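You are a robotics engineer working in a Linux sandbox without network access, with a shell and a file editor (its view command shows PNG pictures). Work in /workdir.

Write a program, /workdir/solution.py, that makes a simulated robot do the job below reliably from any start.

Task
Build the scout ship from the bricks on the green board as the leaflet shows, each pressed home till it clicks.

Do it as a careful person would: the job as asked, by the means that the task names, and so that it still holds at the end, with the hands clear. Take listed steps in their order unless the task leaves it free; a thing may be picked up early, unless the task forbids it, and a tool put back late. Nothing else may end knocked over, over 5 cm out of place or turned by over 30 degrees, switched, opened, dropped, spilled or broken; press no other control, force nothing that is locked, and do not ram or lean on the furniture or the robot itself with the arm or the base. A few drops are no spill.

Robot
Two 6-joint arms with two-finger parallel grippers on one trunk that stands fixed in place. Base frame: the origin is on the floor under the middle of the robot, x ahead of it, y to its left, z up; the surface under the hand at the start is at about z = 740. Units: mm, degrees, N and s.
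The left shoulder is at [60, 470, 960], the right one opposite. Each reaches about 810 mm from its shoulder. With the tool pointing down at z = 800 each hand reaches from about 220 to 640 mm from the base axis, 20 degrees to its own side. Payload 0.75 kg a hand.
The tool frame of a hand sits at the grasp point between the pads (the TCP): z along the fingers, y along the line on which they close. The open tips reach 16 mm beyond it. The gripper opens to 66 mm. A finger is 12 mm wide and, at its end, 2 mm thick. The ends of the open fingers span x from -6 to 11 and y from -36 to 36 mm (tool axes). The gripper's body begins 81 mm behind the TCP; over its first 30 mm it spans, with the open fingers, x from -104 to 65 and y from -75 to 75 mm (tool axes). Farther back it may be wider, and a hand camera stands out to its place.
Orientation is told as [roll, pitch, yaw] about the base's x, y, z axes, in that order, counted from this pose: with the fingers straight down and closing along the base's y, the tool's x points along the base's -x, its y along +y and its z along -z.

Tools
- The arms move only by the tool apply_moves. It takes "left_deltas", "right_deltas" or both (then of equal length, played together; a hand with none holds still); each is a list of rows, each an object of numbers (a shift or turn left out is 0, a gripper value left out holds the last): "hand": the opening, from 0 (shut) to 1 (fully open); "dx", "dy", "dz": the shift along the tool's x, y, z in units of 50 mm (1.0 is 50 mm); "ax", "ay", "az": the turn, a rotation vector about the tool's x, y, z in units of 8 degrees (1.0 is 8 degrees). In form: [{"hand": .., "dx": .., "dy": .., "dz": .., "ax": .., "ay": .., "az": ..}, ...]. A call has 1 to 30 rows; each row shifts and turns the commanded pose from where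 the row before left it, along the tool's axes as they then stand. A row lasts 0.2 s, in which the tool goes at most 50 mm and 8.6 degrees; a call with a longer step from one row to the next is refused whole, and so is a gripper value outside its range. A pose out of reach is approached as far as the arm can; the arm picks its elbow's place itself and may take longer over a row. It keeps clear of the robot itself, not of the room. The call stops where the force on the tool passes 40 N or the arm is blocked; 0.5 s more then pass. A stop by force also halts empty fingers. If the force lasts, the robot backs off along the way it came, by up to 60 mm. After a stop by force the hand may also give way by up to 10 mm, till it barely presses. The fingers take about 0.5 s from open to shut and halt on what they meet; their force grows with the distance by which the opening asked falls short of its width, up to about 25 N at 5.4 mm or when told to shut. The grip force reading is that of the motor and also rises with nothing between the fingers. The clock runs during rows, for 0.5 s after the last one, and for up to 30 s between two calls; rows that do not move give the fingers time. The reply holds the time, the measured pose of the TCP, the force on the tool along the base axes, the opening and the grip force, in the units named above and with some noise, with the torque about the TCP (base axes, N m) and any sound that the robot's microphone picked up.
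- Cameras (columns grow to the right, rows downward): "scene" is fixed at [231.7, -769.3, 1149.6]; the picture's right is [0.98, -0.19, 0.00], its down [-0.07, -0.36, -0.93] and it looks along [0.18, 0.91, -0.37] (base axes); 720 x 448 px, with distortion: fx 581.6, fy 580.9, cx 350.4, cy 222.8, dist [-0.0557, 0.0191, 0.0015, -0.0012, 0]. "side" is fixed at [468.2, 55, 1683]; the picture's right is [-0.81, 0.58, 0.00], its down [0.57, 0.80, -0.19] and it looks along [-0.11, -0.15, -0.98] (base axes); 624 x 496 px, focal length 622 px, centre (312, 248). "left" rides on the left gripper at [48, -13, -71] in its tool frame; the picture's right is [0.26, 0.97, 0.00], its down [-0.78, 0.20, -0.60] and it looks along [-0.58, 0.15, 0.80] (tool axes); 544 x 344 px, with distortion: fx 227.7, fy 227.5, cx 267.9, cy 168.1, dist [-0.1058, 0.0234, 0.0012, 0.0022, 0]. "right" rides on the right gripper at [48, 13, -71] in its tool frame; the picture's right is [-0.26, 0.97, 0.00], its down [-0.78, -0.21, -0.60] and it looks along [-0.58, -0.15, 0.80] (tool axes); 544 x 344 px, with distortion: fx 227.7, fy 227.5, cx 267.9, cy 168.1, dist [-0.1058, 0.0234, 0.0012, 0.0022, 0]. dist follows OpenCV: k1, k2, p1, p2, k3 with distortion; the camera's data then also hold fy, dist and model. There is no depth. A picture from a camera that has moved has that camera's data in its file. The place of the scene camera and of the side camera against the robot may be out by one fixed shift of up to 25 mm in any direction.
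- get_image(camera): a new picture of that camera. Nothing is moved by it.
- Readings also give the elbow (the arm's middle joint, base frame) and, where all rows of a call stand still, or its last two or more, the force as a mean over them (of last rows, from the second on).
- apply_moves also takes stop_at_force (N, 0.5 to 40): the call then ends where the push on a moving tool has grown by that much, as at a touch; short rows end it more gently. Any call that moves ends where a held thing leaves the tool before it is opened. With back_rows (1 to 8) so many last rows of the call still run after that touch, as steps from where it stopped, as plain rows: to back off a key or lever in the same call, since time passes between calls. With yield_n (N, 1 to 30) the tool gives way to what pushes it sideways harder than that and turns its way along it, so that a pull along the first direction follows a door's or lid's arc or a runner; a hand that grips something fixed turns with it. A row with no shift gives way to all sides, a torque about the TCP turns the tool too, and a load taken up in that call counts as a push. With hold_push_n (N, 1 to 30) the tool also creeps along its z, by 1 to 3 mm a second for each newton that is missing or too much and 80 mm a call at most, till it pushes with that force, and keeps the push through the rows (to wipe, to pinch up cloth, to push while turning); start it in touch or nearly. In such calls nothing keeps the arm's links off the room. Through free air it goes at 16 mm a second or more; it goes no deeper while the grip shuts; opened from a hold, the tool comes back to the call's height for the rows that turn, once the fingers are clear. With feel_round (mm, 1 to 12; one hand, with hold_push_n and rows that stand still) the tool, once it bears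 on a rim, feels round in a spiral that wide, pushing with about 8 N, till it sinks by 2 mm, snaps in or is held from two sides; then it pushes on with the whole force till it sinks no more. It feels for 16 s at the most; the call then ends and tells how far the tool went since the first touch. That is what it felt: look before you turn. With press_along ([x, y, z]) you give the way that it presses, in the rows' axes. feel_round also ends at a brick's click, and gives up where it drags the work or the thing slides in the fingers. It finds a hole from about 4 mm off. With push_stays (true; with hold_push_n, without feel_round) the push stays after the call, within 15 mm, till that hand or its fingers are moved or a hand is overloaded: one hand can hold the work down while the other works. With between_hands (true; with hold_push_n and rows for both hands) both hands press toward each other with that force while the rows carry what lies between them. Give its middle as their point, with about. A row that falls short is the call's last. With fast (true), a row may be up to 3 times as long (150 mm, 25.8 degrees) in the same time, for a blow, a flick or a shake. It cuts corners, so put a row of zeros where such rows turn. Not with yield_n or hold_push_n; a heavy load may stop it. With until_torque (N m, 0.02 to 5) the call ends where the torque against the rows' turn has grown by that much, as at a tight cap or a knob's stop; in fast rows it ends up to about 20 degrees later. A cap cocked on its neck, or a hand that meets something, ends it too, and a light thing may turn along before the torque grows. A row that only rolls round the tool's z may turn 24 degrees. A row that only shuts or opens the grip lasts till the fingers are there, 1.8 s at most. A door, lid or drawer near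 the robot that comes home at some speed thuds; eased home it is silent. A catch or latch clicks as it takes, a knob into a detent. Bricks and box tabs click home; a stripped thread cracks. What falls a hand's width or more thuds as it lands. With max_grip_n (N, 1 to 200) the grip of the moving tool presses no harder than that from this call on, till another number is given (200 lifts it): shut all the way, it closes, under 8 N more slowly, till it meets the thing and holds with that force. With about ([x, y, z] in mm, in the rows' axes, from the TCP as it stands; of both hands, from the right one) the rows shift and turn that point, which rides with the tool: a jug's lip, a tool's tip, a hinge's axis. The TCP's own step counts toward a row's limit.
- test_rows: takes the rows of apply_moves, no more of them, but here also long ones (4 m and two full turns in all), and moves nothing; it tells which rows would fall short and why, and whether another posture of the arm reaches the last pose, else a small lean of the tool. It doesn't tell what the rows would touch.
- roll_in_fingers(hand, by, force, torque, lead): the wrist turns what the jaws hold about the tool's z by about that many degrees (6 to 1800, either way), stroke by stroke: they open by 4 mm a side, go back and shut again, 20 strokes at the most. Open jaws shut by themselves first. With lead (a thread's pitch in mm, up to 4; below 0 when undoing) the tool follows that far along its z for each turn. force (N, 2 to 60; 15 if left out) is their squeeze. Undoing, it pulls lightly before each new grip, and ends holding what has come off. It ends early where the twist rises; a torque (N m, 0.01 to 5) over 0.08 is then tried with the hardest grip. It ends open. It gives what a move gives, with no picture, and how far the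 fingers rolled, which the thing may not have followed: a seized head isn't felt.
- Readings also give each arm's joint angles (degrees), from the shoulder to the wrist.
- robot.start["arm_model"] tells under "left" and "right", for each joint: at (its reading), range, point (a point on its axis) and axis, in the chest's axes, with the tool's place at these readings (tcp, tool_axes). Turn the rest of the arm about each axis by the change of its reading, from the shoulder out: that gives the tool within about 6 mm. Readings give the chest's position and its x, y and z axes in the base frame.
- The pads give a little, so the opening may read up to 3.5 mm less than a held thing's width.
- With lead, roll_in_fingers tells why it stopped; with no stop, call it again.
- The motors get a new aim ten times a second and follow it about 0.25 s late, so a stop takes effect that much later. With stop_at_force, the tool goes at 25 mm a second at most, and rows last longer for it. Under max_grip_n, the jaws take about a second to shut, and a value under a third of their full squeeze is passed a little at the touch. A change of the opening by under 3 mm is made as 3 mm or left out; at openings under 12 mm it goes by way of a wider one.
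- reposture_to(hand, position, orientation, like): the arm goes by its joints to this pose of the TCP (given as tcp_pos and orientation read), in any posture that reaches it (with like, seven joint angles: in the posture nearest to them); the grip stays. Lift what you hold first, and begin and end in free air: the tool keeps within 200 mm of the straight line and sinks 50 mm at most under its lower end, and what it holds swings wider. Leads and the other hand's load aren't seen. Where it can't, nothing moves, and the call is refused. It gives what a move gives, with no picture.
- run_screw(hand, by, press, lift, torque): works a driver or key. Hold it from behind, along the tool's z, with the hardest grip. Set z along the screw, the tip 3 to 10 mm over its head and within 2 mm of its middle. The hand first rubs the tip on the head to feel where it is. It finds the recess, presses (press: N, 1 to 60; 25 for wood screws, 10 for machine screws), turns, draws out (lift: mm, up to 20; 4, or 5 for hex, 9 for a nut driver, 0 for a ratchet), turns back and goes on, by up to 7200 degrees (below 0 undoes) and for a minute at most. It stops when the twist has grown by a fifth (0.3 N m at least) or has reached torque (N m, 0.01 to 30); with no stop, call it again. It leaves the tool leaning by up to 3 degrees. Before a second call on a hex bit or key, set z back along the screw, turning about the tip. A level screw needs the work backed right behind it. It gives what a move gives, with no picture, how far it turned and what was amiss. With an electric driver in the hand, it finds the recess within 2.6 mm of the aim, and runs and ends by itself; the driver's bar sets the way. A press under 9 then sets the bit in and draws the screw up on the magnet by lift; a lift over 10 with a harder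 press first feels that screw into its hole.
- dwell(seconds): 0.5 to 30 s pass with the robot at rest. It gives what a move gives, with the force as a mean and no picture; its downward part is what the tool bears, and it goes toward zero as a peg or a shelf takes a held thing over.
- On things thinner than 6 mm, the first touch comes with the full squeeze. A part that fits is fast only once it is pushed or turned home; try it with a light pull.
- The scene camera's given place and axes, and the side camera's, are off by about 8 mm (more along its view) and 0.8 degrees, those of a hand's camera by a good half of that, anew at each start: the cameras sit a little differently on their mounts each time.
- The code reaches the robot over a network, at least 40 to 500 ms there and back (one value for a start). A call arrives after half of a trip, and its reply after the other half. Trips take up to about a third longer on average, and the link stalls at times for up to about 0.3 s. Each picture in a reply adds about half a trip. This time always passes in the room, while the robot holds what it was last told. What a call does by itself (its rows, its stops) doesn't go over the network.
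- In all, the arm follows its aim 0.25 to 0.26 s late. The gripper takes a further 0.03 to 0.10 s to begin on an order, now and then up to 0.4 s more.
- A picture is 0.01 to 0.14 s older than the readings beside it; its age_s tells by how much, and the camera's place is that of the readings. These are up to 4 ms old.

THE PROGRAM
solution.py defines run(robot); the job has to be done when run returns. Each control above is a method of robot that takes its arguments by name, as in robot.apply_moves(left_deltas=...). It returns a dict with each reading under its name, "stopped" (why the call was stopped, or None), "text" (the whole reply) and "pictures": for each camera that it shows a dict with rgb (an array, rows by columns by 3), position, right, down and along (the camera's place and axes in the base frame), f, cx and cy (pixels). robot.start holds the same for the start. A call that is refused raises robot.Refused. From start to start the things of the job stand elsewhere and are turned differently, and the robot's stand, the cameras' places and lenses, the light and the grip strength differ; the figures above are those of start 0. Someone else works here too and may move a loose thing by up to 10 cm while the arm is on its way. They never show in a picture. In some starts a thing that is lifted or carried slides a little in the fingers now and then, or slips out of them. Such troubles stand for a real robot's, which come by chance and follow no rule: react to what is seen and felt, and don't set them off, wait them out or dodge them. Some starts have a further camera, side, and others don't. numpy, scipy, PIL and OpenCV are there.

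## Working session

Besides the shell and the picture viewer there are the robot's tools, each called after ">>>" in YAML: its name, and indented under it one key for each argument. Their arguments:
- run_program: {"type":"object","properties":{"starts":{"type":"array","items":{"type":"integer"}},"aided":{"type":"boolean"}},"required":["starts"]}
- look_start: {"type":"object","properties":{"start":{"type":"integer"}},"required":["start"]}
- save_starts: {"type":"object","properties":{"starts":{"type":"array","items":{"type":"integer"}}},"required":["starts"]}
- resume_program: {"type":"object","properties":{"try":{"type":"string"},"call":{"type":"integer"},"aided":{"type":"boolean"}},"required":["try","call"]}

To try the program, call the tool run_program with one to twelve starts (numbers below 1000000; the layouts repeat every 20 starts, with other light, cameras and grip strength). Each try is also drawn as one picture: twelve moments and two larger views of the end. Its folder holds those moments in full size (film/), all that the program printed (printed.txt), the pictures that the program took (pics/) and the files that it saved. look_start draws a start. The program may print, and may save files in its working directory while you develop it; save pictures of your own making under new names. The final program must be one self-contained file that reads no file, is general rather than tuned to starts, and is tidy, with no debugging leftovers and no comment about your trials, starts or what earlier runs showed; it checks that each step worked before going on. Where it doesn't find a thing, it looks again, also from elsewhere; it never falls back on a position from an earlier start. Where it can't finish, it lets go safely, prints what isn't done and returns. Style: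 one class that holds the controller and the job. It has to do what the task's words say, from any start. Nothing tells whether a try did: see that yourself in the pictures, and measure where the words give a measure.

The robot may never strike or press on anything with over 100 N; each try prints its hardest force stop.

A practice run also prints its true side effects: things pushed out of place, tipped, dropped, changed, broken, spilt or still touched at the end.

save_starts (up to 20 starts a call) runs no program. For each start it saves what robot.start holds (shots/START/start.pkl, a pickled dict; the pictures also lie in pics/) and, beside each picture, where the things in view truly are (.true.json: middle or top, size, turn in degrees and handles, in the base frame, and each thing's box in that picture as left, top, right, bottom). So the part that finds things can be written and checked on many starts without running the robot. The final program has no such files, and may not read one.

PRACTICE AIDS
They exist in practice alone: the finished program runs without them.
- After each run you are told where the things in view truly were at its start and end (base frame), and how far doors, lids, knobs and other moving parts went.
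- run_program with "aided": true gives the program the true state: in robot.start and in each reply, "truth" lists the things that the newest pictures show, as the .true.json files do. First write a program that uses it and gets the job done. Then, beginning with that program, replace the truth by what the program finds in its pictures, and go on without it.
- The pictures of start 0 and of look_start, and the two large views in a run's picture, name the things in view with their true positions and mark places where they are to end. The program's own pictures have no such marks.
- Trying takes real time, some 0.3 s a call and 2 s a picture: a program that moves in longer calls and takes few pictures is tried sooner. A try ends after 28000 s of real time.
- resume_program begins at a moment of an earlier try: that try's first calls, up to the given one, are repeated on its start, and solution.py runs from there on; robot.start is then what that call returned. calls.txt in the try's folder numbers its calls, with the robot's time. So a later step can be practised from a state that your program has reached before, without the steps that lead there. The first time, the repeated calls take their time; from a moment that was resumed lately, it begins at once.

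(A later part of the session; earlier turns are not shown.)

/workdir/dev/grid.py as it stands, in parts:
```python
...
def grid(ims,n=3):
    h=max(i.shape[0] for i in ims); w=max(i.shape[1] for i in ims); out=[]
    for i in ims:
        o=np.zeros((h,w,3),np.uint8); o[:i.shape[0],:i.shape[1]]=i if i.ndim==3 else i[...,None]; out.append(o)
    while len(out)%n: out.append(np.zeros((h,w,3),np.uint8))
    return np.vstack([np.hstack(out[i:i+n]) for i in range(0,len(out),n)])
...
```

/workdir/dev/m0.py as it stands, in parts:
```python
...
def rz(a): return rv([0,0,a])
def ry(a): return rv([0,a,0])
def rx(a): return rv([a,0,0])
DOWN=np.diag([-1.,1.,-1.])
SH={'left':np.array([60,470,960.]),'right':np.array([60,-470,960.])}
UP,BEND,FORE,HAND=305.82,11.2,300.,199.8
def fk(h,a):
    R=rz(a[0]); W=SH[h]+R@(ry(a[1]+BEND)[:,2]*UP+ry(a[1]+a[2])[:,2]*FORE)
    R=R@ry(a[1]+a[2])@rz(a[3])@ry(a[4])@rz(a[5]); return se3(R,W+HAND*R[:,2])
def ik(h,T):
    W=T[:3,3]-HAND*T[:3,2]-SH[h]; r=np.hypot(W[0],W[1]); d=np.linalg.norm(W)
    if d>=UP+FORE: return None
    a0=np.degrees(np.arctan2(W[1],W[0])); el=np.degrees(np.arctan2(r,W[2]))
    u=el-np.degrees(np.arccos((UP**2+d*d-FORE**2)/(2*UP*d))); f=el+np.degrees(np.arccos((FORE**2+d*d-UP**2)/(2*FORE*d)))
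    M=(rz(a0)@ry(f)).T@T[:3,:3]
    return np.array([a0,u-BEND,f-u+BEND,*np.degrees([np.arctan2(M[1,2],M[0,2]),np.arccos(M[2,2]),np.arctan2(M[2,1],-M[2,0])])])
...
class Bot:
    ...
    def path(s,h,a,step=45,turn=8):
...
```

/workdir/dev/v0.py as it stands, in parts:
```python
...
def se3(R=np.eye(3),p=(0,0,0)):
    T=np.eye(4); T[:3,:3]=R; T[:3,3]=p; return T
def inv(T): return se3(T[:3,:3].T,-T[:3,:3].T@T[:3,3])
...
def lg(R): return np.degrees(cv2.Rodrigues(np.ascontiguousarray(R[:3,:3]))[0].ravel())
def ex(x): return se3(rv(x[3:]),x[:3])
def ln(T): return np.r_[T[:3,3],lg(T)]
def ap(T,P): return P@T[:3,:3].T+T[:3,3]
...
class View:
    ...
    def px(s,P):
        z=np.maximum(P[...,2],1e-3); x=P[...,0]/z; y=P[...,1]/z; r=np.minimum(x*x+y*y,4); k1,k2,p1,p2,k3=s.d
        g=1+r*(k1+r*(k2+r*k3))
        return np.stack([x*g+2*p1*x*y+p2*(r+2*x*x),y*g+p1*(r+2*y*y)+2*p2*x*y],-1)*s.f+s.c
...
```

```bash
cd /workdir; cat dev/grid.py dev/k1.py dev/cal1.py; cat > dev/show.py <<'E'
import sys,glob,pickle; sys.path.insert(0,'dev')
from m0 import *; from grid import *
f=glob.glob(f'runs/00[56]_start{sys.argv[1]}/log.pkl')[0]
L=[e for e in pickle.load(open(f,'rb'))['log'] if e['tag']=='pic']
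ix=[int(a) for a in sys.argv[2:]]
print([(i,e['h'][0],e['what'][:16]) for i,e in enumerate(L)])
cv2.imwrite('view/a.png',grid([L[i]['pic']['rgb'][...,::-1] for i in ix],3))
E
python3 dev/show.py 0 0 1 2 3 4 5 6 7 8
```

```text
import cv2,numpy as np,sys
def grid(ims,n=3):
    h=max(i.shape[0] for i in ims); w=max(i.shape[1] for i in ims); out=[]
    for i in ims:
        o=np.zeros((h,w,3),np.uint8); o[:i.shape[0],:i.shape[1]]=i if i.ndim==3 else i[...,None]; out.append(o)
    while len(out)%n: out.append(np.zeros((h,w,3),np.uint8))
    return np.vstack([np.hstack(out[i:i+n]) for i in range(0,len(out),n)])
def up(i,k): return cv2.resize(i,None,fx=k,fy=k,interpolation=cv2.INTER_CUBIC)
if __name__=='__main__':
    k=float(sys.argv[2]); n=int(sys.argv[3])
    cv2.imwrite(sys.argv[1],grid([up(cv2.imread(f),k) for f in sys.argv[4:]],n))
import sys; sys.path.insert(0,'dev')
from v0 import *; from base import rpy2R
def fk(m,q):
    T=np.eye(4)
    for i in (0,1,3,4,5,6):
        a=np.array(m['axis'][i]); a=a/np.linalg.norm(a); R=rv(a*(q[i]-m['at'][i])); p=np.array(m['point'][i]); T=T@se3(R,p-R@p)
    return T@se3(ortho(np.array(m['tool_axes']).T),m['tcp'])
for s in (4,6,9):
    D=pickle.load(open(f'dev/cal{s}.pkl','rb'))
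    for h in ('right','left'):
        m=D['start']['arm_model'][h]; E=[];Cs=[]
        for d in D['log']:
            if d['h']!=h: continue
            T=se3(np.eye(3),[0,0,960])@fk(m,d[h+'_joint angles']); Tr=se3(rpy2R(d[h+'_orientation']),d[h+'_tcp_pos'])
            E.append(np.r_[Tr[:3,3]-T[:3,3],lg(Tr[:3,:3]@T[:3,:3].T)]); Cs.append(ln(inv(Tr)@View(d['pic']).T))
        print(s,h,np.mean(E,0).round(2),np.std(E,0).round(2),'cam',np.mean(Cs,0).round(2),np.std(Cs,0).round(2))
        print('   zero',fk(m,np.zeros(7)).round(2)[:3].tolist())
for s in range(20):
    d=pickle.load(open(f'shots/{s}/start.pkl','rb'))
    for h in ('right','left'):
        Tr=se3(rpy2R(d[h+'_orientation']),d[h+'_tcp_pos']); p=d['pictures'][h]
        print(s,h,ln(inv(Tr)@View(p).T).round(1),p['f'],p['cx'],p['cy'],p['dist'][:2],p['rgb'].shape,d['arm_model'][h]['point'][1])
import sys; sys.path.insert(0,'dev')
from v0 import *; from grid import *
for s in (4,6,9):
    D=pickle.load(open(f'runs/004_start{s}/log.pkl','rb')); T={t['name']:t for t in D['start']['truth']}['grey base plate']
    ims=[]
    for d in D['log']:
        v=View(d['pic']); p0=np.array([*T['centre'][:2],751.2])
        W=coarse(v,v.T,p0); Wt=se3(rv([0,0,T['yaw']]),p0)
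        if W[:3,0]@Wt[:3,0]<0: W=W@ex([0,0,0,0,0,180])
        M0=inv(v.T)@W
        M,H,fr,rms,uv,inl=fit_outline(v,M0,M0)
        d['M']=M; d['H']=H; d['fr']=fr
        C=Wt@inv(M)
        print(s,d['h'],d['tag'],round(fr,2),round(rms,2),(C[:3,3]-v.T[:3,3]).round(1),lg(C[:3,:3]@v.T[:3,:3].T).round(1),np.sqrt(np.diag(np.linalg.inv(H))).round(2))
        im=v.rgb[...,::-1].copy()
        for u,k in zip(uv,inl): cv2.circle(im,tuple(np.round(u).astype(int)),1,(0,255,0) if k else (0,0,255),-1)
        ims.append(up(im,.7))
    D['Wt']=Wt
    pickle.dump(D,open(f'dev/cal{s}.pkl','wb'))
    cv2.imwrite(f'view/c{s}.png',grid(ims,6))
[(0, 'r', 'survey'), (1, 'r', 'survey'), (2, 'r', 'plate'), (3, 'r', 'plate'), (4, 'r', 'plate'), (5, 'r', 'black two-by-two'), (6, 'r', 'black two-by-two'), (7, 'r', 'black two-by-two'), (8, 'r', 'white two-by-fou'), (9, 'r', 'white two-by-fou'), (10, 'r', 'white two-by-fou'), (11, 'r', 'red two-by-two s'), (12, 'r', 'red two-by-two s'), (13, 'r', 'red two-by-two s'), (14, 'r', 'orange two-by-tw'), (15, 'r', 'orange two-by-tw'), (16, 'r', 'orange two-by-tw'), (17, 'r', 'blue two-by-two '), (18, 'r', 'blue two-by-two '), (19, 'r', 'blue two-by-two '), (20, 'l', 'survey'), (21, 'l', 'survey'), (22, 'l', 'plate'), (23, 'l', 'plate'), (24, 'l', 'plate'), (25, 'l', 'white two-by-thr'), (26, 'l', 'white two-by-thr'), (27, 'l', 'white two-by-thr'), (28, 'l', 'yellow two-by-tw'), (29, 'l', 'yellow two-by-tw'), (30, 'l', 'yellow two-by-tw'), (31, 'l', 'blue two-by-two '), (32, 'l', 'blue two-by-two '), (33, 'l', 'blue two-by-two ')]
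```

View /workdir/view/a.png

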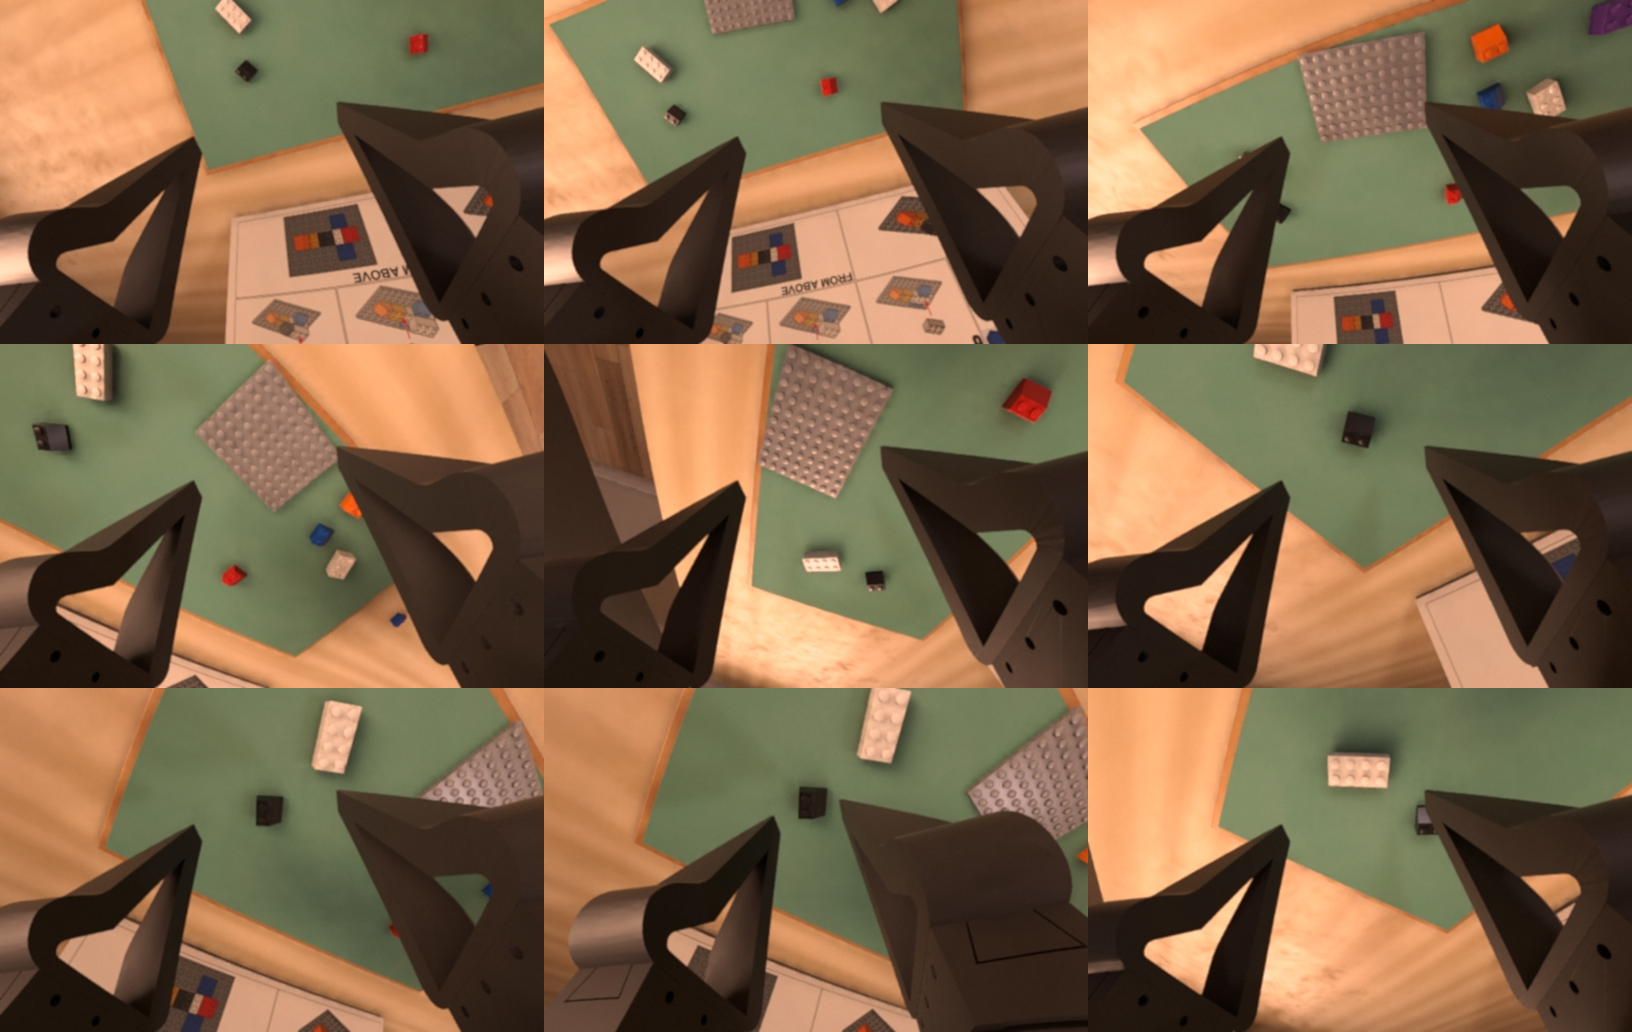

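```bash
cd /workdir; cat > dev/crops.py <<'E'
import sys,glob,pickle; sys.path.insert(0,'dev')
from v0 import *; from grid import *
ims=[]
for s in sys.argv[1:]:
    f=glob.glob(f'runs/00[56]_start{s}/log.pkl')[0]
    L=[e for e in pickle.load(open(f,'rb'))['log'] if e['tag']=='pic' and 'centre' in e]
    for e in L[1::3]:
        v=View(e['pic']); u=v.px(ap(inv(v.T),e['centre'])).astype(int)
        im=cv2.copyMakeBorder(v.rgb,60,60,60,60,0)[u[1]+15:u[1]+105,u[0]+15:u[0]+105,::-1]
        ims.append(up(im,2.2))
cv2.imwrite('view/a.png',grid(ims,8))
E
python3 dev/crops.py 1 2 4 7 8 14
```

```text
(no output)
```

View /workdir/view/a.png

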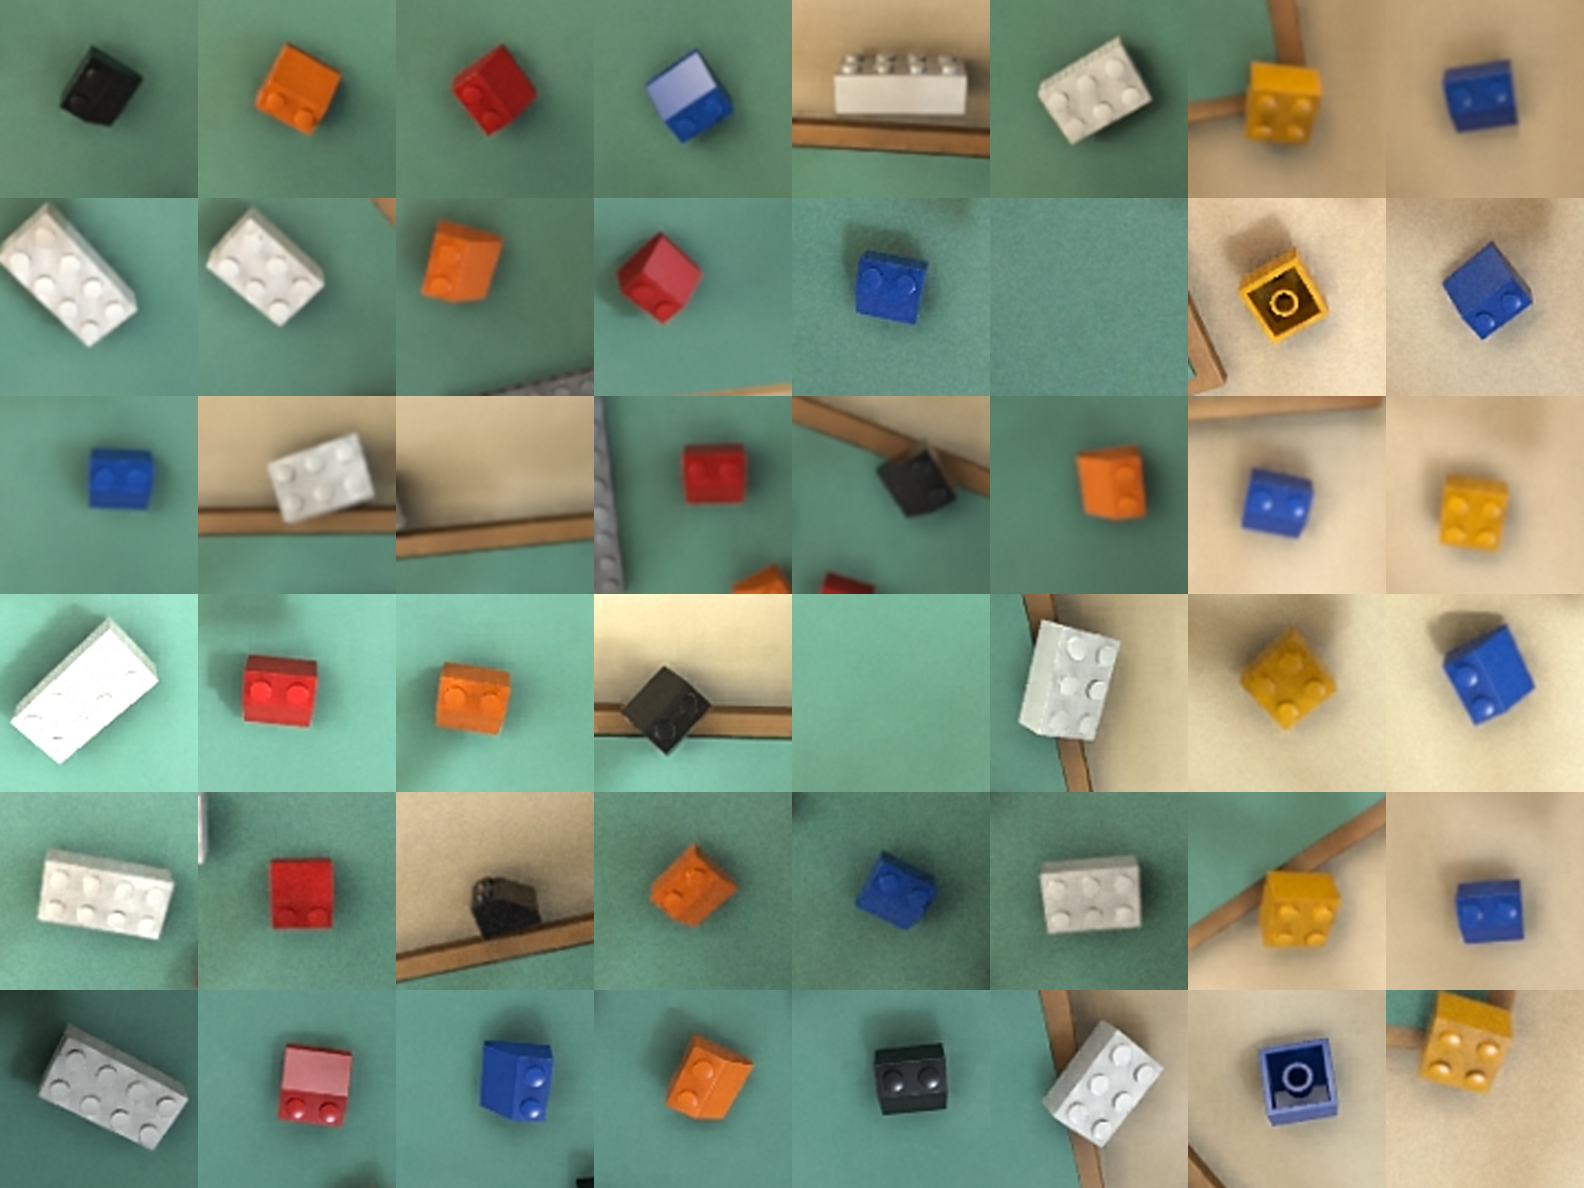

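```bash
cd /workdir; cat > dev/k2.py <<'E'
import sys; sys.path.insert(0,'dev')
from v0 import *; from m0 import fk,ik,rz,ry,rx,DOWN,SH,UP,FORE,BEND,HAND
from scipy.optimize import least_squares
np.set_printoptions(precision=2,suppress=True,linewidth=200)
MOUNT={'right':ex(np.array([48.15,12.9,-71.1,-25.68,-33.38,100.8])),'left':ex(np.array([48.05,-12.7,-71.8,-31.15,-23.97,72.43]))}
for s in (4,6,9):
    D=pickle.load(open(f'dev/cal{s}.pkl','rb'))
    for h in('right','left'):
        L=[d for d in D['log'] if d['h']==h and d['fr']>.4]
        for d in L:
            o=d[h+'_orientation']; d['T']=se3(rz(o[2])@ry(o[1])@rx(o[0])@DOWN,d[h+'_tcp_pos']); d['q']=ik(h,d['T'])
            C=D['Wt']@inv(d['M']); Tt=C@inv(MOUNT[h])
            print(s,h,d['tag'],d['q'].round(0),(Tt[:3,3]-d['T'][:3,3]).round(1),lg(Tt[:3,:3]@d['T'][:3,:3].T).round(1),round(d['fr'],2),np.sqrt(np.diag(np.linalg.inv(d['H']))))
        def res(x,full=False):
            r=[]
            for d in L:
                C=fk(h,d['q']+x[:6])@MOUNT[h]@ex(x[6:12]); M=inv(C)@D['Wt']@ex(x[12:18]); e=ln(inv(d['M'])@M)
                S=np.linalg.inv(d['H'])/16+np.diag([.3,.3,.3,.1,.1,.1])**2
                r.append(e if full else np.linalg.cholesky(np.linalg.inv(S)).T@e)
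            if full: return np.array(r)
            return np.r_[np.concatenate(r),x[:6]/3,x[6:12]/[4,4,4,.5,.5,.5],x[12:]/[.3,.3,.2,.01,.01,.3]]
        o=least_squares(res,np.zeros(18),loss='soft_l1'); print('  FIT',o.x,o.cost); print(res(o.x,True))
E
python3 dev/k2.py
```

```text
4 right view [44. 37. 85. 10. 67. 39.] [ 2.9 -3.1  5.2] [-2.   0.4 -0.3] 0.78 [0.11 0.06 0.11 0.4  0.5  0.08]
4 right view [44. 37. 83.  6. 70. 41.] [ 2.3 -3.2  5.9] [-1.6 -0.2 -0.3] 0.61 [0.27 0.06 0.29 0.66 1.33 0.16]
4 right view [ 45.  27. 100.   8.  49.  40.] [ 1.1 -3.5  5. ] [-1.7  0.3 -0.5] 0.77 [0.07 0.07 0.14 0.43 0.35 0.09]
4 right view [ 53.  27.  99. -12.  50.  60.] [ 1.1 -3.2  5.8] [-1.2 -0.2 -0.7] 0.58 [0.18 0.18 0.23 0.87 0.62 0.26]
4 right view [ 51.  24. 102.   6.  46.  17.] [ 0.6 -4.   4.9] [-1.3 -0.9 -0.6] 1.0 [0.07 0.05 0.16 0.27 0.35 0.1 ]
4 right view [ 52.  37.  81.   7.  64. -11.] [ 4.4 -2.5  4.8] [-1.4  0.1 -0.4] 0.66 [0.1  0.1  0.22 0.82 0.38 0.08]
4 right view [ 49.  22. 104.  11.  47. -47.] [ 3.9 -2.   4.7] [-0.8  0.1 -0.4] 0.84 [0.08 0.05 0.19 0.4  0.28 0.11]
4 right view [ 45.  39.  75.  17.  75. -82.] [ 4.8 -1.2  6.3] [-0.8 -0.2 -0.5] 0.62 [0.54 0.23 0.88 0.97 0.72 0.35]
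4 right view [ 64.  29.  95. -11.  63. -80.] [2.8 1.5 5.3] [-0.3 -0.9 -0.6] 0.7 [0.13 0.05 0.18 0.51 0.82 0.09]
4 right view [ 57.  30.  86.  -0.  65. -33.] [ 4.1 -0.4  5. ] [-1.2 -0.5 -0.6] 0.62 [0.22 0.12 0.57 1.44 0.94 0.24]
4 right view [44. 35. 87.  9. 63. 19.] [ 3.1 -3.9  4.4] [-1.1  0.3 -0.2] 0.65 [0.16 0.1  0.32 0.49 0.96 0.15]
4 right view [45. 40. 68.  7. 87. 72.] [ 1.9 -5.2  5.2] [-0.6  0.2 -0.5] 0.79 [0.07 0.06 0.39 0.48 0.63 0.1 ]
4 right view [ 55.  39.  74. -10.  80. 119.] [-0.4 -5.1  5.7] [ 0.4 -0.1 -0.8] 0.74 [0.33 0.05 0.21 0.36 0.53 0.1 ]
4 right view [ 48.  37.  78.  -1.  77. 139.] [ 0.2 -2.5  5.7] [-0.2  0.7 -1. ] 0.81 [0.1  0.07 0.21 0.27 0.33 0.15]
4 right view [ 43.  22.  99.  11.  64. 157.] [ 3.7 -0.8  4.1] [-0.9  2.7 -0.6] 0.65 [0.2  0.11 1.   1.6  0.72 0.33]
4 right view [ 43.  39.  70.   9.  84. 100.] [ 2.  -4.7  5.1] [-0.4  1.  -0.8] 0.78 [0.12 0.11 0.37 0.35 0.42 0.12]
4 right view [51. 25. 95. -3. 53. 53.] [-0.7 -5.1  4.9] [-0.6 -0.7 -0.5] 0.62 [0.19 0.21 0.23 1.02 0.93 0.29]
4 right view [49. 46. 68. -2. 82. 48.] [ 2.2 -4.2  7.2] [-0.1 -0.5 -0.5] 0.59 [0.23 0.18 0.98 0.6  2.02 0.26]
4 right view [ 48.  24. 103.  -5.  43.  51.] [-0.2 -3.8  4.8] [-1.1 -0.4 -0.5] 0.52 [0.21 0.15 0.61 1.36 0.78 0.28]
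4 right view [ 56.  26.  95. -13.  56.  64.] [-2.  -4.6  6.1] [-0.5 -1.5 -0.6] 0.65 [0.12 0.25 0.25 0.71 0.61 0.28]
4 right w [47. 34. 89.  0. 57. 48.] [ 0.6 -3.7  5.6] [-1.2 -0.5 -0.5] 0.54 [0.35 0.12 0.19 0.92 1.36 0.32]
4 right w [47. 34. 88.  0. 58. 47.] [ 0.8 -4.6  5.7] [-0.5 -0.6 -0.3] 0.55 [0.32 0.11 0.18 0.87 1.25 0.29]
4 right w [48. 34. 88.  0. 57. 47.] [ 1.1 -3.7  5.4] [-1.3 -0.2 -0.6] 0.55 [0.34 0.13 0.19 0.91 1.38 0.32]
4 right w [48. 34. 88.  0. 57. 48.] [ 1.2 -3.6  5.4] [-1.4 -0.2 -0.6] 0.54 [0.39 0.14 0.19 0.99 1.53 0.35]
  FIT [-0.03  0.24 -0.38 -0.62  0.78  0.91 -1.34  3.65 -4.   -0.12 -0.47 -0.22  0.44 -0.36  0.02 -0.    0.   -0.14] 110.12062943409616
[[-0.22  0.25  0.12 -0.28 -0.46 -0.03]
 [-0.07  0.15  0.28  0.21 -0.12  0.1 ]
 [-0.05 -0.22  0.16 -0.08 -0.42 -0.05]
 [ 0.07  0.21  0.22  0.07 -0.02  0.03]
 [ 0.36 -0.25  0.28  0.83 -0.1  -0.08]
 [-0.05  0.03  0.31 -0.56 -0.17  0.1 ]
 [-0.03  0.13 -0.09 -0.35  0.01  0.15]
 [ 0.04  0.42  1.97 -0.11  0.05  0.01]
 [ 0.21  0.54  0.01  0.19 -0.02 -0.05]
 [-0.15 -0.06 -0.11 -0.22 -0.37 -0.02]
 [-0.2   0.02 -0.2  -0.29  0.33  0.14]
 [-0.02  0.13 -0.55  0.04  0.94 -0.04]
 [ 1.26 -0.12 -0.79  0.13  1.49  0.08]
 [ 0.09 -0.37  0.14 -0.28  0.8  -0.27]
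 [ 0.15 -0.56 -1.48 -2.03 -0.1  -0.13]
 [-0.35  0.3  -0.06 -0.43  0.94 -0.29]
 [ 0.11 -0.16 -0.57  0.77  0.58  0.18]
 [ 0.02 -0.03  0.86  0.3   1.39  0.04]
 [-0.08 -0.22 -0.3   0.51  0.08  0.12]
 [ 0.18 -0.37  0.12  1.28  0.61  0.28]
 [ 0.06 -0.06 -0.1   0.58  0.07  0.1 ]
 [ 0.17  0.04 -0.01  0.64  0.8   0.22]
 [ 0.05 -0.06 -0.05  0.25  0.01 -0.06]
 [ 0.11  0.03 -0.01  0.23 -0.1  -0.  ]]
4 left view [-62.  63.  19.   4. 102. -61.] [-5.6  1.5  2.4] [-0.6  1.2  1.7] 0.71 [0.12 0.15 0.45 0.53 0.39 0.12]
4 left view [-61.  55.  45.  -3.  78. -61.] [-5.4  1.8  3.1] [-0.9  1.3  2.3] 0.95 [0.09 0.05 0.23 0.25 0.23 0.08]
4 left view [-61.  42.  70.  -3.  55. -19.] [-2.9  5.9 -0.1] [-1.5  1.7  2.9] 0.85 [0.25 0.07 0.27 0.33 0.23 0.12]
4 left view [-59.  66.  18. -12.  96.  20.] [1.1 7.5 0.4] [-1.8  2.   1.5] 1.0 [0.19 0.07 0.3  0.42 0.2  0.17]
4 left view [-63.  50.  55.   3.  65. -34.] [-4.5  5.7  0.2] [-1.5  1.1  2.5] 0.89 [0.14 0.06 0.25 0.29 0.2  0.1 ]
4 left view [-56.  47.  61.  -7.  62. -54.] [-8.8  1.1 10.3] [1.1 0.7 3. ] 0.57 [1.21 1.05 2.5  1.22 1.7  0.56]
4 left w [-59.  62.  29.   0.  88. -59.] [-8.2 -0.   6.9] [0.7 0.6 2.4] 0.57 [0.23 0.48 1.05 1.05 1.08 0.33]
4 left w [-59.  62.  29.   0.  88. -59.] [-7.7  0.3  6.5] [0.6 0.8 2.4] 0.54 [0.27 0.56 1.31 1.07 1.36 0.42]
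  FIT [ 0.78 -0.15  0.03 -2.16  0.31 -1.04  3.16 -4.62 -3.64 -0.6  -0.16 -0.2  -0.03 -0.    0.01  0.    0.   -0.09] 48.70616306261432
[[ 0.13  0.58 -0.09  0.08  0.36  0.08]
 [ 0.37  0.29  0.29  0.06 -0.04 -0.04]
 [ 0.19 -0.05 -0.76 -0.02 -0.12  0.08]
 [ 0.08 -0.   -2.09 -0.04 -0.39 -0.24]
 [ 0.08  0.08 -0.13  0.49 -0.16 -0.  ]
 [-2.02 -2.12  3.54  0.78  2.12  0.29]
 [-0.38 -0.78  1.66  0.76  1.75  0.35]
 [-0.39 -0.63  1.66  0.49  1.59  0.35]]
6 right view [45. 53. 54. 10. 82. 43.] [ 5.2 -2.5 -2.8] [-4.8 -1.8 -2.3] 0.69 [0.11 0.07 0.14 0.37 0.52 0.08]
6 right view [45. 53. 53.  6. 84. 44.] [ 5.5 -3.5 -2.1] [-3.2 -2.3 -2.2] 0.57 [0.3  0.06 0.28 0.7  1.27 0.19]
6 right view [46. 41. 77.  7. 60. 43.] [ 3.5 -1.6 -1.5] [-3.7 -1.7 -1.8] 0.69 [0.08 0.08 0.13 0.46 0.31 0.09]
6 right view [ 53.  40.  75. -11.  61.  57.] [ 5.3 -0.1  2.2] [-2.  -2.8 -1.9] 0.53 [0.29 0.18 0.32 1.1  0.83 0.38]
6 right view [51. 38. 78.  6. 57. 18.] [ 1.8  0.  -1.8] [-2.9 -3.1 -1.9] 1.0 [0.07 0.04 0.15 0.24 0.32 0.1 ]
6 right view [52. 55. 47.  7. 81. -9.] [ 5.9  0.  -1.9] [-3.5 -1.9 -2.6] 0.65 [0.08 0.1  0.24 0.85 0.33 0.08]
6 right view [ 50.  36.  80.   9.  57. -45.] [ 2.6  1.8 -2. ] [-3.1 -1.4 -1.6] 0.86 [0.06 0.05 0.16 0.35 0.26 0.1 ]
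6 right view [ 46.  61.  33.  16.  95. -75.] [ 2.4  0.5 -2. ] [-4.6 -2.3 -3.1] 0.64 [0.43 0.17 0.76 0.9  0.63 0.29]
6 right view [ 62.  43.  69. -11.  74. -84.] [2.2 4.3 0.4] [-2.1 -4.3 -2.1] 0.73 [0.11 0.06 0.15 0.51 0.72 0.1 ]
6 right view [ 56.  46.  56.   0.  79. -34.] [ 6.8  2.7 -0.1] [-3.2 -1.9 -2.6] 0.63 [0.2  0.12 0.62 1.55 0.87 0.23]
6 right view [45. 51. 57.  9. 78. 23.] [ 5.2 -2.1 -2.7] [-4.  -1.9 -2.2] 0.6 [0.19 0.08 0.2  0.51 0.94 0.15]
6 right view [ 54.  60.  32. -10. 100. 115.] [ 2.1 -4.4  3.2] [-1.8 -4.2 -3.4] 0.69 [0.32 0.05 0.21 0.35 0.54 0.11]
6 right view [ 49.  56.  43.  -1.  94. 139.] [ 2.7 -2.9  1. ] [-3.5 -2.9 -3.1] 0.8 [0.09 0.07 0.18 0.24 0.27 0.15]
6 right view [ 44.  37.  74.  11.  74. 161.] [ 3.2 -3.6 -3. ] [-3.9 -0.  -2. ] 0.66 [0.17 0.1  0.76 1.22 0.6  0.28]
6 right view [ 44.  69.  13.   9. 111. 107.] [ 0.5 -5.6 -0.8] [-3.8 -2.6 -4. ] 0.69 [0.53 0.19 0.73 0.71 0.73 0.27]
6 right view [51. 39. 71. -3. 63. 54.] [ 4.  -1.1 -0.1] [-2.5 -2.6 -2.1] 0.58 [0.25 0.25 0.24 1.12 1.09 0.37]
6 right view [49. 37. 80. -5. 54. 53.] [ 2.5 -0.6  0.7] [-2.  -2.9 -1.6] 0.49 [0.37 0.14 0.93 1.92 1.09 0.44]
6 right view [ 56.  40.  68. -12.  67.  62.] [ 4.6 -0.1  2.6] [-1.8 -3.5 -2.2] 0.61 [0.13 0.43 0.43 0.95 0.89 0.41]
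6 right w [48. 49. 61. -0. 71. 50.] [ 4.5 -2.1  0.1] [-2.8 -2.6 -2.2] 0.51 [0.53 0.18 0.21 1.14 1.87 0.47]
6 right w [48. 49. 60.  0. 71. 50.] [ 4.  -3.7  0.3] [-1.8 -3.1 -2. ] 0.51 [0.51 0.17 0.19 1.17 1.77 0.46]
6 right w [48. 49. 60.  0. 71. 50.] [ 5.  -2.1 -0.3] [-3.2 -2.4 -2.3] 0.51 [0.53 0.19 0.23 1.13 1.93 0.48]
6 right w [48. 49. 60. -0. 70. 50.] [ 5.2 -1.7 -0.8] [-3.4 -2.1 -2.3] 0.51 [0.52 0.18 0.26 1.07 1.91 0.45]
  FIT [ 0.9   0.6  -0.47 -3.94  0.8   4.4  -0.22  3.78 -0.35  0.03 -0.15 -0.02  3.44 -0.41  0.05 -0.    0.    0.01] 108.92407399761969
[[-0.56  0.19 -0.   -0.27 -0.49 -0.19]
 [-0.44  0.14  0.02 -0.01  1.01  0.19]
 [-0.06 -0.04  0.11  0.3  -0.41 -0.08]
 [ 0.28  0.12  0.03  0.24  0.18  0.15]
 [ 0.06 -0.42 -0.28  1.52 -0.09 -0.06]
 [-0.06  0.14  0.35 -0.61  0.2   0.01]
 [ 0.04 -0.14 -0.13 -0.16 -0.02  0.14]
 [ 0.11  0.9   2.06  0.24 -0.   -0.15]
 [ 0.18 -0.24 -0.49  0.44 -0.3  -0.02]
 [ 0.08  0.02  0.45 -1.1  -0.28  0.15]
 [-0.23  0.21  0.03 -0.07  0.13 -0.  ]
 [ 0.44 -0.41 -0.26  0.3   1.    0.03]
 [-0.56  0.36  0.32 -0.18  0.14 -0.14]
 [-0.06 -0.02 -1.02 -1.63  0.02 -0.08]
 [ 0.14 -0.82  1.02  0.33  0.75 -0.13]
 [ 0.19 -0.16 -0.75  0.46  0.04  0.15]
 [ 0.03 -0.32 -0.49  1.16  0.34  0.16]
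 [ 0.21  0.16 -0.35  0.64  0.14  0.22]
 [-0.05 -0.02  0.16  0.39  0.38  0.13]
 [ 0.55  0.02  0.01  0.96  1.4   0.33]
 [ 0.17  0.1  -0.07  0.12  0.03 -0.02]
 [ 0.    0.04 -0.28 -0.19 -0.16 -0.02]]
6 left view [-57.  60.  26.   4.  98. -56.] [2.4 6.7 3.2] [1.8 0.3 1.3] 0.7 [0.07 0.13 0.33 0.61 0.45 0.12]
6 left view [-55.  55.  46.  -4.  77. -55.] [2.5 7.3 3. ] [1.7 0.4 1.2] 0.86 [0.06 0.04 0.17 0.34 0.3  0.08]
6 left view [-54.  43.  70.  -4.  55. -11.] [5.1 7.6 1.2] [0.5 0.7 1.3] 0.88 [0.14 0.05 0.22 0.26 0.18 0.09]
6 left view [-53.  66.  19. -11.  97.  26.] [6.6 5.5 1.2] [0.6 1.1 0.9] 1.0 [0.11 0.06 0.24 0.43 0.23 0.12]
6 left view [-57.  49.  57.   2.  63. -28.] [4.3 7.5 2.1] [1.1 0.3 1.4] 0.93 [0.08 0.05 0.21 0.28 0.26 0.08]
6 left view [-54.  38.  67.  -2.  70. -93.] [-0.4  6.2  3.6] [1.8 0.7 1.1] 0.41 [0.32 0.46 3.58 4.79 1.57 0.47]
6 left view [-50.  48.  60.  -9.  63. -47.] [1.8 7.8 3.3] [1.6 0.6 1.2] 0.58 [0.41 0.55 1.28 0.92 1.15 0.36]
6 left w [-54.  63.  30.  -0.  88. -54.] [2.4 7.9 2.7] [1.  0.2 1.1] 0.56 [0.07 0.24 0.58 0.98 0.83 0.22]
6 left w [-54.  63.  29.  -0.  88. -54.] [2.9 7.5 2.9] [1.5 0.7 1.1] 0.56 [0.08 0.24 0.59 0.97 0.86 0.23]
  FIT [ 0.53  0.36 -0.48 -0.3   1.33 -0.84  2.11  2.54 -2.38 -0.58  0.36  0.17 -0.26 -0.15 -0.01  0.   -0.    0.31] 32.932434713034
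[[-0.14  0.04 -0.61  0.02  0.47  0.13]
 [ 0.2  -0.05  0.1   0.18  0.3   0.06]
 [-0.29  0.41 -0.26 -0.19 -0.3   0.01]
 [ 0.1  -0.27 -1.06 -0.69 -0.03 -0.08]
 [-0.17  0.26  0.05  0.03  0.14  0.  ]
 [ 0.12 -0.46  0.51  0.34  0.35 -0.06]
 [-0.33 -0.39  0.97  0.17  0.33  0.12]
 [ 0.59  0.33  0.11  0.3  -0.35 -0.06]
 [ 0.38  0.08  0.14 -0.23  0.12 -0.02]]
9 right view [ 65.  35.  55. -10.  87.  65.] [ 7.2 -2.9 -1.4] [ 1.5  2.6 -2.4] 0.56 [0.29 0.47 0.91 0.6  1.49 0.71]
9 right view [63. 33. 59.  3. 80. 33.] [ 3.7  3.5 -4.2] [ 1.8  1.8 -2.7] 0.86 [0.36 0.5  0.87 0.39 0.63 0.38]
9 right view [ 62.  30.  63.   6.  79. -29.] [1.5 9.5 1.8] [ 2.2  3.4 -2.5] 0.69 [0.33 0.59 0.89 0.52 0.78 0.45]
9 right view [ 73.  45.  37.  -9. 105. -78.] [-16.5   8.6  -9.3] [ 1.1  1.6 -2.4] 0.63 [0.42 0.75 1.52 0.67 0.61 0.35]
9 right view [56. 46. 43.  9. 96. 37.] [ 6.8 -1.4 -3.9] [ 2.2  2.4 -1.9] 0.74 [0.32 0.5  0.88 0.41 0.62 0.32]
9 right view [63. 37. 47. -4. 89. 61.] [ 9.5 -3.7 -2.5] [ 1.8  3.  -1.7] 0.74 [0.26 0.37 0.84 0.56 0.72 0.34]
9 right view [61. 30. 66. -5. 75. 60.] [ 7.4 -1.6 -1.2] [ 1.5  2.5 -2.8] 0.62 [0.23 0.41 0.69 0.49 1.05 0.54]
9 right view [ 67.  42.  41. -11.  95.  64.] [10.5 -0.5  1. ] [ 0.6  3.2 -1.8] 0.65 [0.33 0.4  1.   0.79 0.95 0.39]
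9 right w [59. 44. 43.  0. 92. 58.] [1.1 5.1 4.7] [-0.8  1.4 -3. ] 0.46 [1.19 3.3  8.08 4.16 1.8  0.79]
  FIT [-0.81 -0.4   0.02  3.13  0.32  1.53  0.73  5.28 10.8  -0.25 -0.09 -0.03 -0.05 -0.47 -0.    0.   -0.   -0.02] 54.5617997092635
[[ 0.3  -0.14  0.42  0.05  0.01  0.02]
 [-0.33 -0.5  -1.06 -0.61  0.77 -0.2 ]
 [-0.48 -0.09  0.1  -0.37 -0.66  0.  ]
 [ 0.15 -0.31 -1.09 -0.14  1.25 -0.46]
 [-0.08  0.76 -0.43 -0.76 -0.27  0.25]
 [ 0.05 -0.42 -0.69 -0.22 -0.39  0.36]
 [-0.42  0.02  0.31  0.11  0.16 -0.11]
 [ 0.25  0.23  0.43  0.93 -0.35  0.18]
 [ 0.44  2.02  3.4   1.85  1.68 -0.81]]
9 left view [-44.  40.  67.   5.  75. -46.] [-3.2  5.6  4.2] [-2.2  1.6  1.8] 0.79 [0.13 0.09 0.23 0.72 0.68 0.16]
9 left view [-43.  41.  75.  -5.  62. -41.] [-1.5  5.2  5.3] [-2.1  1.7  1.9] 0.86 [0.08 0.05 0.17 0.48 0.36 0.1 ]
9 left view [-40.  34.  89. -10.  45.   7.] [-0.2  6.   4.4] [-1.2  2.6  2.1] 0.71 [0.29 0.05 0.24 0.37 0.42 0.13]
9 left view [-41.  45.  63. -11.  75.  43.] [-1.   4.6  7.2] [0.1 1.9 1.8] 0.66 [0.17 0.07 0.36 0.73 0.61 0.17]
9 left view [-55.  41.  70.  11.  72.  61.] [-1.   8.9  3. ] [-0.4  1.3  2.6] 0.58 [0.18 0.38 2.   1.23 3.39 0.48]
9 left view [-44.  38.  83.  -1.  48. -13.] [0.4 6.1 3.3] [-0.8  3.4  2.3] 0.67 [0.19 0.07 0.15 0.37 0.46 0.11]
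9 left view [-40.  28.  88.  -3.  60. -78.] [-7.1  5.4  1.9] [-2.7 -1.   1.8] 0.71 [0.13 0.17 0.69 0.92 1.38 0.23]
9 left view [ -38.   38.   70.   -6.   78. -117.] [-2.4 -7.4  6.1] [ 2.6 -0.   1.7] 0.6 [0.11 0.27 1.07 3.58 1.02 0.24]
9 left view [-37.  39.  80. -12.  54. -30.] [-1.1  2.8  6.1] [-0.9  2.2  2. ] 0.6 [0.14 0.09 0.57 0.66 1.04 0.13]
9 left view [-50.  45.  58.  10.  79. -52.] [-2.6  5.5  3.9] [-1.7  2.   1.6] 0.82 [0.11 0.07 0.25 0.42 0.5  0.19]
9 left w [-41.  46.  66.   1.  68. -42.] [-1.2  3.   4.5] [-0.8  2.3  2.1] 0.59 [0.13 0.26 0.31 1.28 1.   0.28]
9 left w [-41.  46.  66.   0.  68. -42.] [-1.5  3.7  4.6] [-1.3  2.2  2.1] 0.59 [0.13 0.25 0.32 1.16 0.95 0.26]
  FIT [ 1.21 -0.62  0.37 -2.13  0.89 -0.56  0.33 -0.88 -1.97  0.35 -0.36 -0.28  0.2  -0.05  0.01 -0.    0.    0.56] 62.6885037742303
[[-0.05  0.07 -0.02  0.47  0.59 -0.07]
 [-0.23 -0.44  0.    0.42  0.5  -0.14]
 [-0.22 -0.03  0.17 -0.04 -0.37 -0.  ]
 [-0.11 -0.04  1.03 -1.2   0.17  0.21]
 [ 0.22 -0.1  -0.5  -0.14  0.86  0.37]
 [-0.22 -0.13  0.05 -0.09 -1.22  0.18]
 [ 0.64 -0.03 -1.78  0.14  2.85 -0.22]
 [ 0.05  0.3  -1.65 -4.25 -0.13 -0.16]
 [ 0.4   0.2   0.48 -0.77 -0.44  0.  ]
 [-0.07  0.05  0.29  0.22  0.22 -0.18]
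 [-0.19  0.22 -0.04 -0.6  -0.57  0.08]
 [-0.05  0.17 -0.06 -0.18 -0.27  0.06]]
```

```bash
cd /workdir; cat > dev/a2.py <<'E'
import sys,glob,pickle; sys.path.insert(0,'dev')
from m0 import *
np.set_printoptions(precision=2,suppress=True,linewidth=200)
def jac(h,q):
    T=fk(h,q); J=[]
    for e in np.eye(6):
        U=fk(h,q+e*.01); J.append(np.r_[(U[:3,3]-T[:3,3])/1000,np.radians(lg(U[:3,:3]@T[:3,:3].T))]/np.radians(.01))
    return np.array(J).T
for f in sorted(glob.glob('runs/00[56]_*/log.pkl')):
    L=pickle.load(open(f,'rb'))['log']
    for h in('right','left'):
        S=[e for e in L if e['h']==h and e['tag'].startswith('servo')]
        tau=np.array([jac(h,e['q']).T@np.r_[e['F'],e['M']] for e in S]); d=np.radians(np.array([e['q']-e['aim'] for e in S]))
        out=[]
        for j in range(6):
            A=np.c_[d[:,j],np.ones(len(d))]; c=np.linalg.lstsq(A,tau[:,j],rcond=None)[0]; out.append(f'{c[0]:6.0f} {np.degrees(-c[1]/c[0]):5.2f} r{np.corrcoef(d[:,j],tau[:,j])[0,1]:.2f}')
        print(f[5:16],h[0],' | '.join(out))
E
python3 dev/a2.py
```

```text
005_start0/ r    -25  0.26 r-0.34 |     -9  0.79 r-0.22 |     73 -0.50 r0.54 |     -4  0.21 r-0.19 |    -11  0.28 r-0.07 |      1  0.06 r0.19
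005_start0/ l     -0 10.48 r-0.00 |     -2  0.07 r-0.04 |     20  0.03 r0.19 |     -4 -0.14 r-0.17 |    -10 -0.38 r-0.10 |      1  0.42 r0.20
005_start1/ r      1 -2.41 r0.02 |     10  0.07 r0.25 |     27 -0.39 r0.28 |      1 -0.98 r0.04 |     20  0.39 r0.19 |      0 36.67 r0.00
005_start1/ l     12 -0.24 r0.14 |     21  0.45 r0.46 |     -7 -2.80 r-0.03 |     -9  0.07 r-0.24 |    143  0.39 r0.62 |      1 -0.23 r0.26
005_start2/ r     -4  0.25 r-0.05 |     12  0.74 r0.26 |     73 -0.22 r0.68 |     -2  0.44 r-0.09 |    -48  0.15 r-0.26 |      0  0.00 r0.03
005_start2/ l      5  0.57 r0.05 |     10  0.76 r0.21 |     19 -0.01 r0.21 |     10  0.13 r0.31 |     28  0.77 r0.28 |      2  0.06 r0.26
006_start10 r    -28 -0.05 r-0.24 |      3  2.51 r0.08 |     75 -0.38 r0.64 |      5 -0.09 r0.16 |     13  0.65 r0.12 |      1  0.25 r0.19
006_start10 l     25  0.02 r0.22 |     10  1.64 r0.27 |     38 -0.04 r0.37 |     -1  0.19 r-0.03 |     -9 -0.57 r-0.07 |      0 -0.96 r0.07
006_start14 r     18 -0.19 r0.29 |      9  0.42 r0.23 |     95 -0.18 r0.87 |     -6 -0.58 r-0.28 |    -12 -0.00 r-0.11 |      2  0.34 r0.40
006_start14 l     -2 -1.32 r-0.04 |     12  1.59 r0.35 |     -7 -4.40 r-0.12 |     -2 -0.57 r-0.18 |     12  1.76 r0.16 |      0 -1.74 r0.02
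006_start16 r     12 -0.88 r0.20 |     26  0.07 r0.61 |     36 -0.35 r0.39 |     10 -0.41 r0.32 |     33 -0.02 r0.28 |      3  0.14 r0.45
006_start16 l      9  0.51 r0.12 |     14  0.17 r0.36 |     61 -0.08 r0.60 |      0  4.25 r0.02 |     10  0.39 r0.08 |     -1 -0.05 r-0.10
006_start3/ r     -0 20.21 r-0.00 |      2 -1.46 r0.05 |     35 -0.62 r0.43 |     -4  0.33 r-0.15 |    -33  0.55 r-0.31 |      0 -3.94 r0.01
006_start3/ l     10  0.27 r0.14 |      4  2.23 r0.11 |     22  0.25 r0.30 |      0  7.26 r0.00 |      2  5.59 r0.02 |      2  0.11 r0.31
006_start4/ r      5 -0.60 r0.05 |     21 -0.22 r0.49 |     35 -0.34 r0.41 |      5 -0.00 r0.17 |     25  0.03 r0.26 |      0  0.97 r0.10
006_start4/ l      2  0.84 r0.02 |    -10 -0.50 r-0.27 |     31 -0.53 r0.61 |     -0 2168.41 r-0.00 |    -16  0.79 r-0.26 |     -0  0.38 r-0.03
006_start5/ r     -4 -1.08 r-0.05 |    -19  0.69 r-0.28 |     38 -1.32 r0.59 |     10  0.53 r0.41 |      5 -4.59 r0.07 |      1  0.49 r0.15
006_start5/ l     -4 -0.30 r-0.05 |      9  1.19 r0.27 |     16  0.17 r0.29 |      6  0.61 r0.18 |    -12 -0.12 r-0.16 |      2 -0.21 r0.40
006_start6/ r     -3  1.46 r-0.04 |      4  0.98 r0.09 |     67 -0.56 r0.66 |      0 -10.69 r0.01 |    -27  0.68 r-0.17 |     -1  0.11 r-0.15
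006_start6/ l     31  0.21 r0.31 |      9  1.16 r0.27 |     51 -0.24 r0.60 |      6  0.20 r0.21 |    -28 -0.01 r-0.27 |      1  0.32 r0.14
006_start7/ r     47  0.04 r0.51 |     16  0.25 r0.38 |     61 -0.29 r0.49 |     -5 -0.06 r-0.27 |     41  0.35 r0.28 |      1  0.26 r0.20
006_start7/ l     20 -0.11 r0.16 |     23  0.62 r0.41 |     37 -0.18 r0.36 |      6 -0.39 r0.31 |     22  0.35 r0.27 |      1 -0.02 r0.17
006_start8/ r     14  0.15 r0.18 |     14  0.15 r0.38 |      7 -1.99 r0.09 |      6  0.29 r0.31 |     10 -0.40 r0.12 |      2  0.25 r0.47
006_start8/ l     41  0.01 r0.28 |      9  1.40 r0.18 |     15  0.20 r0.20 |     -9  0.10 r-0.43 |     14  0.50 r0.16 |      2  0.23 r0.33
```

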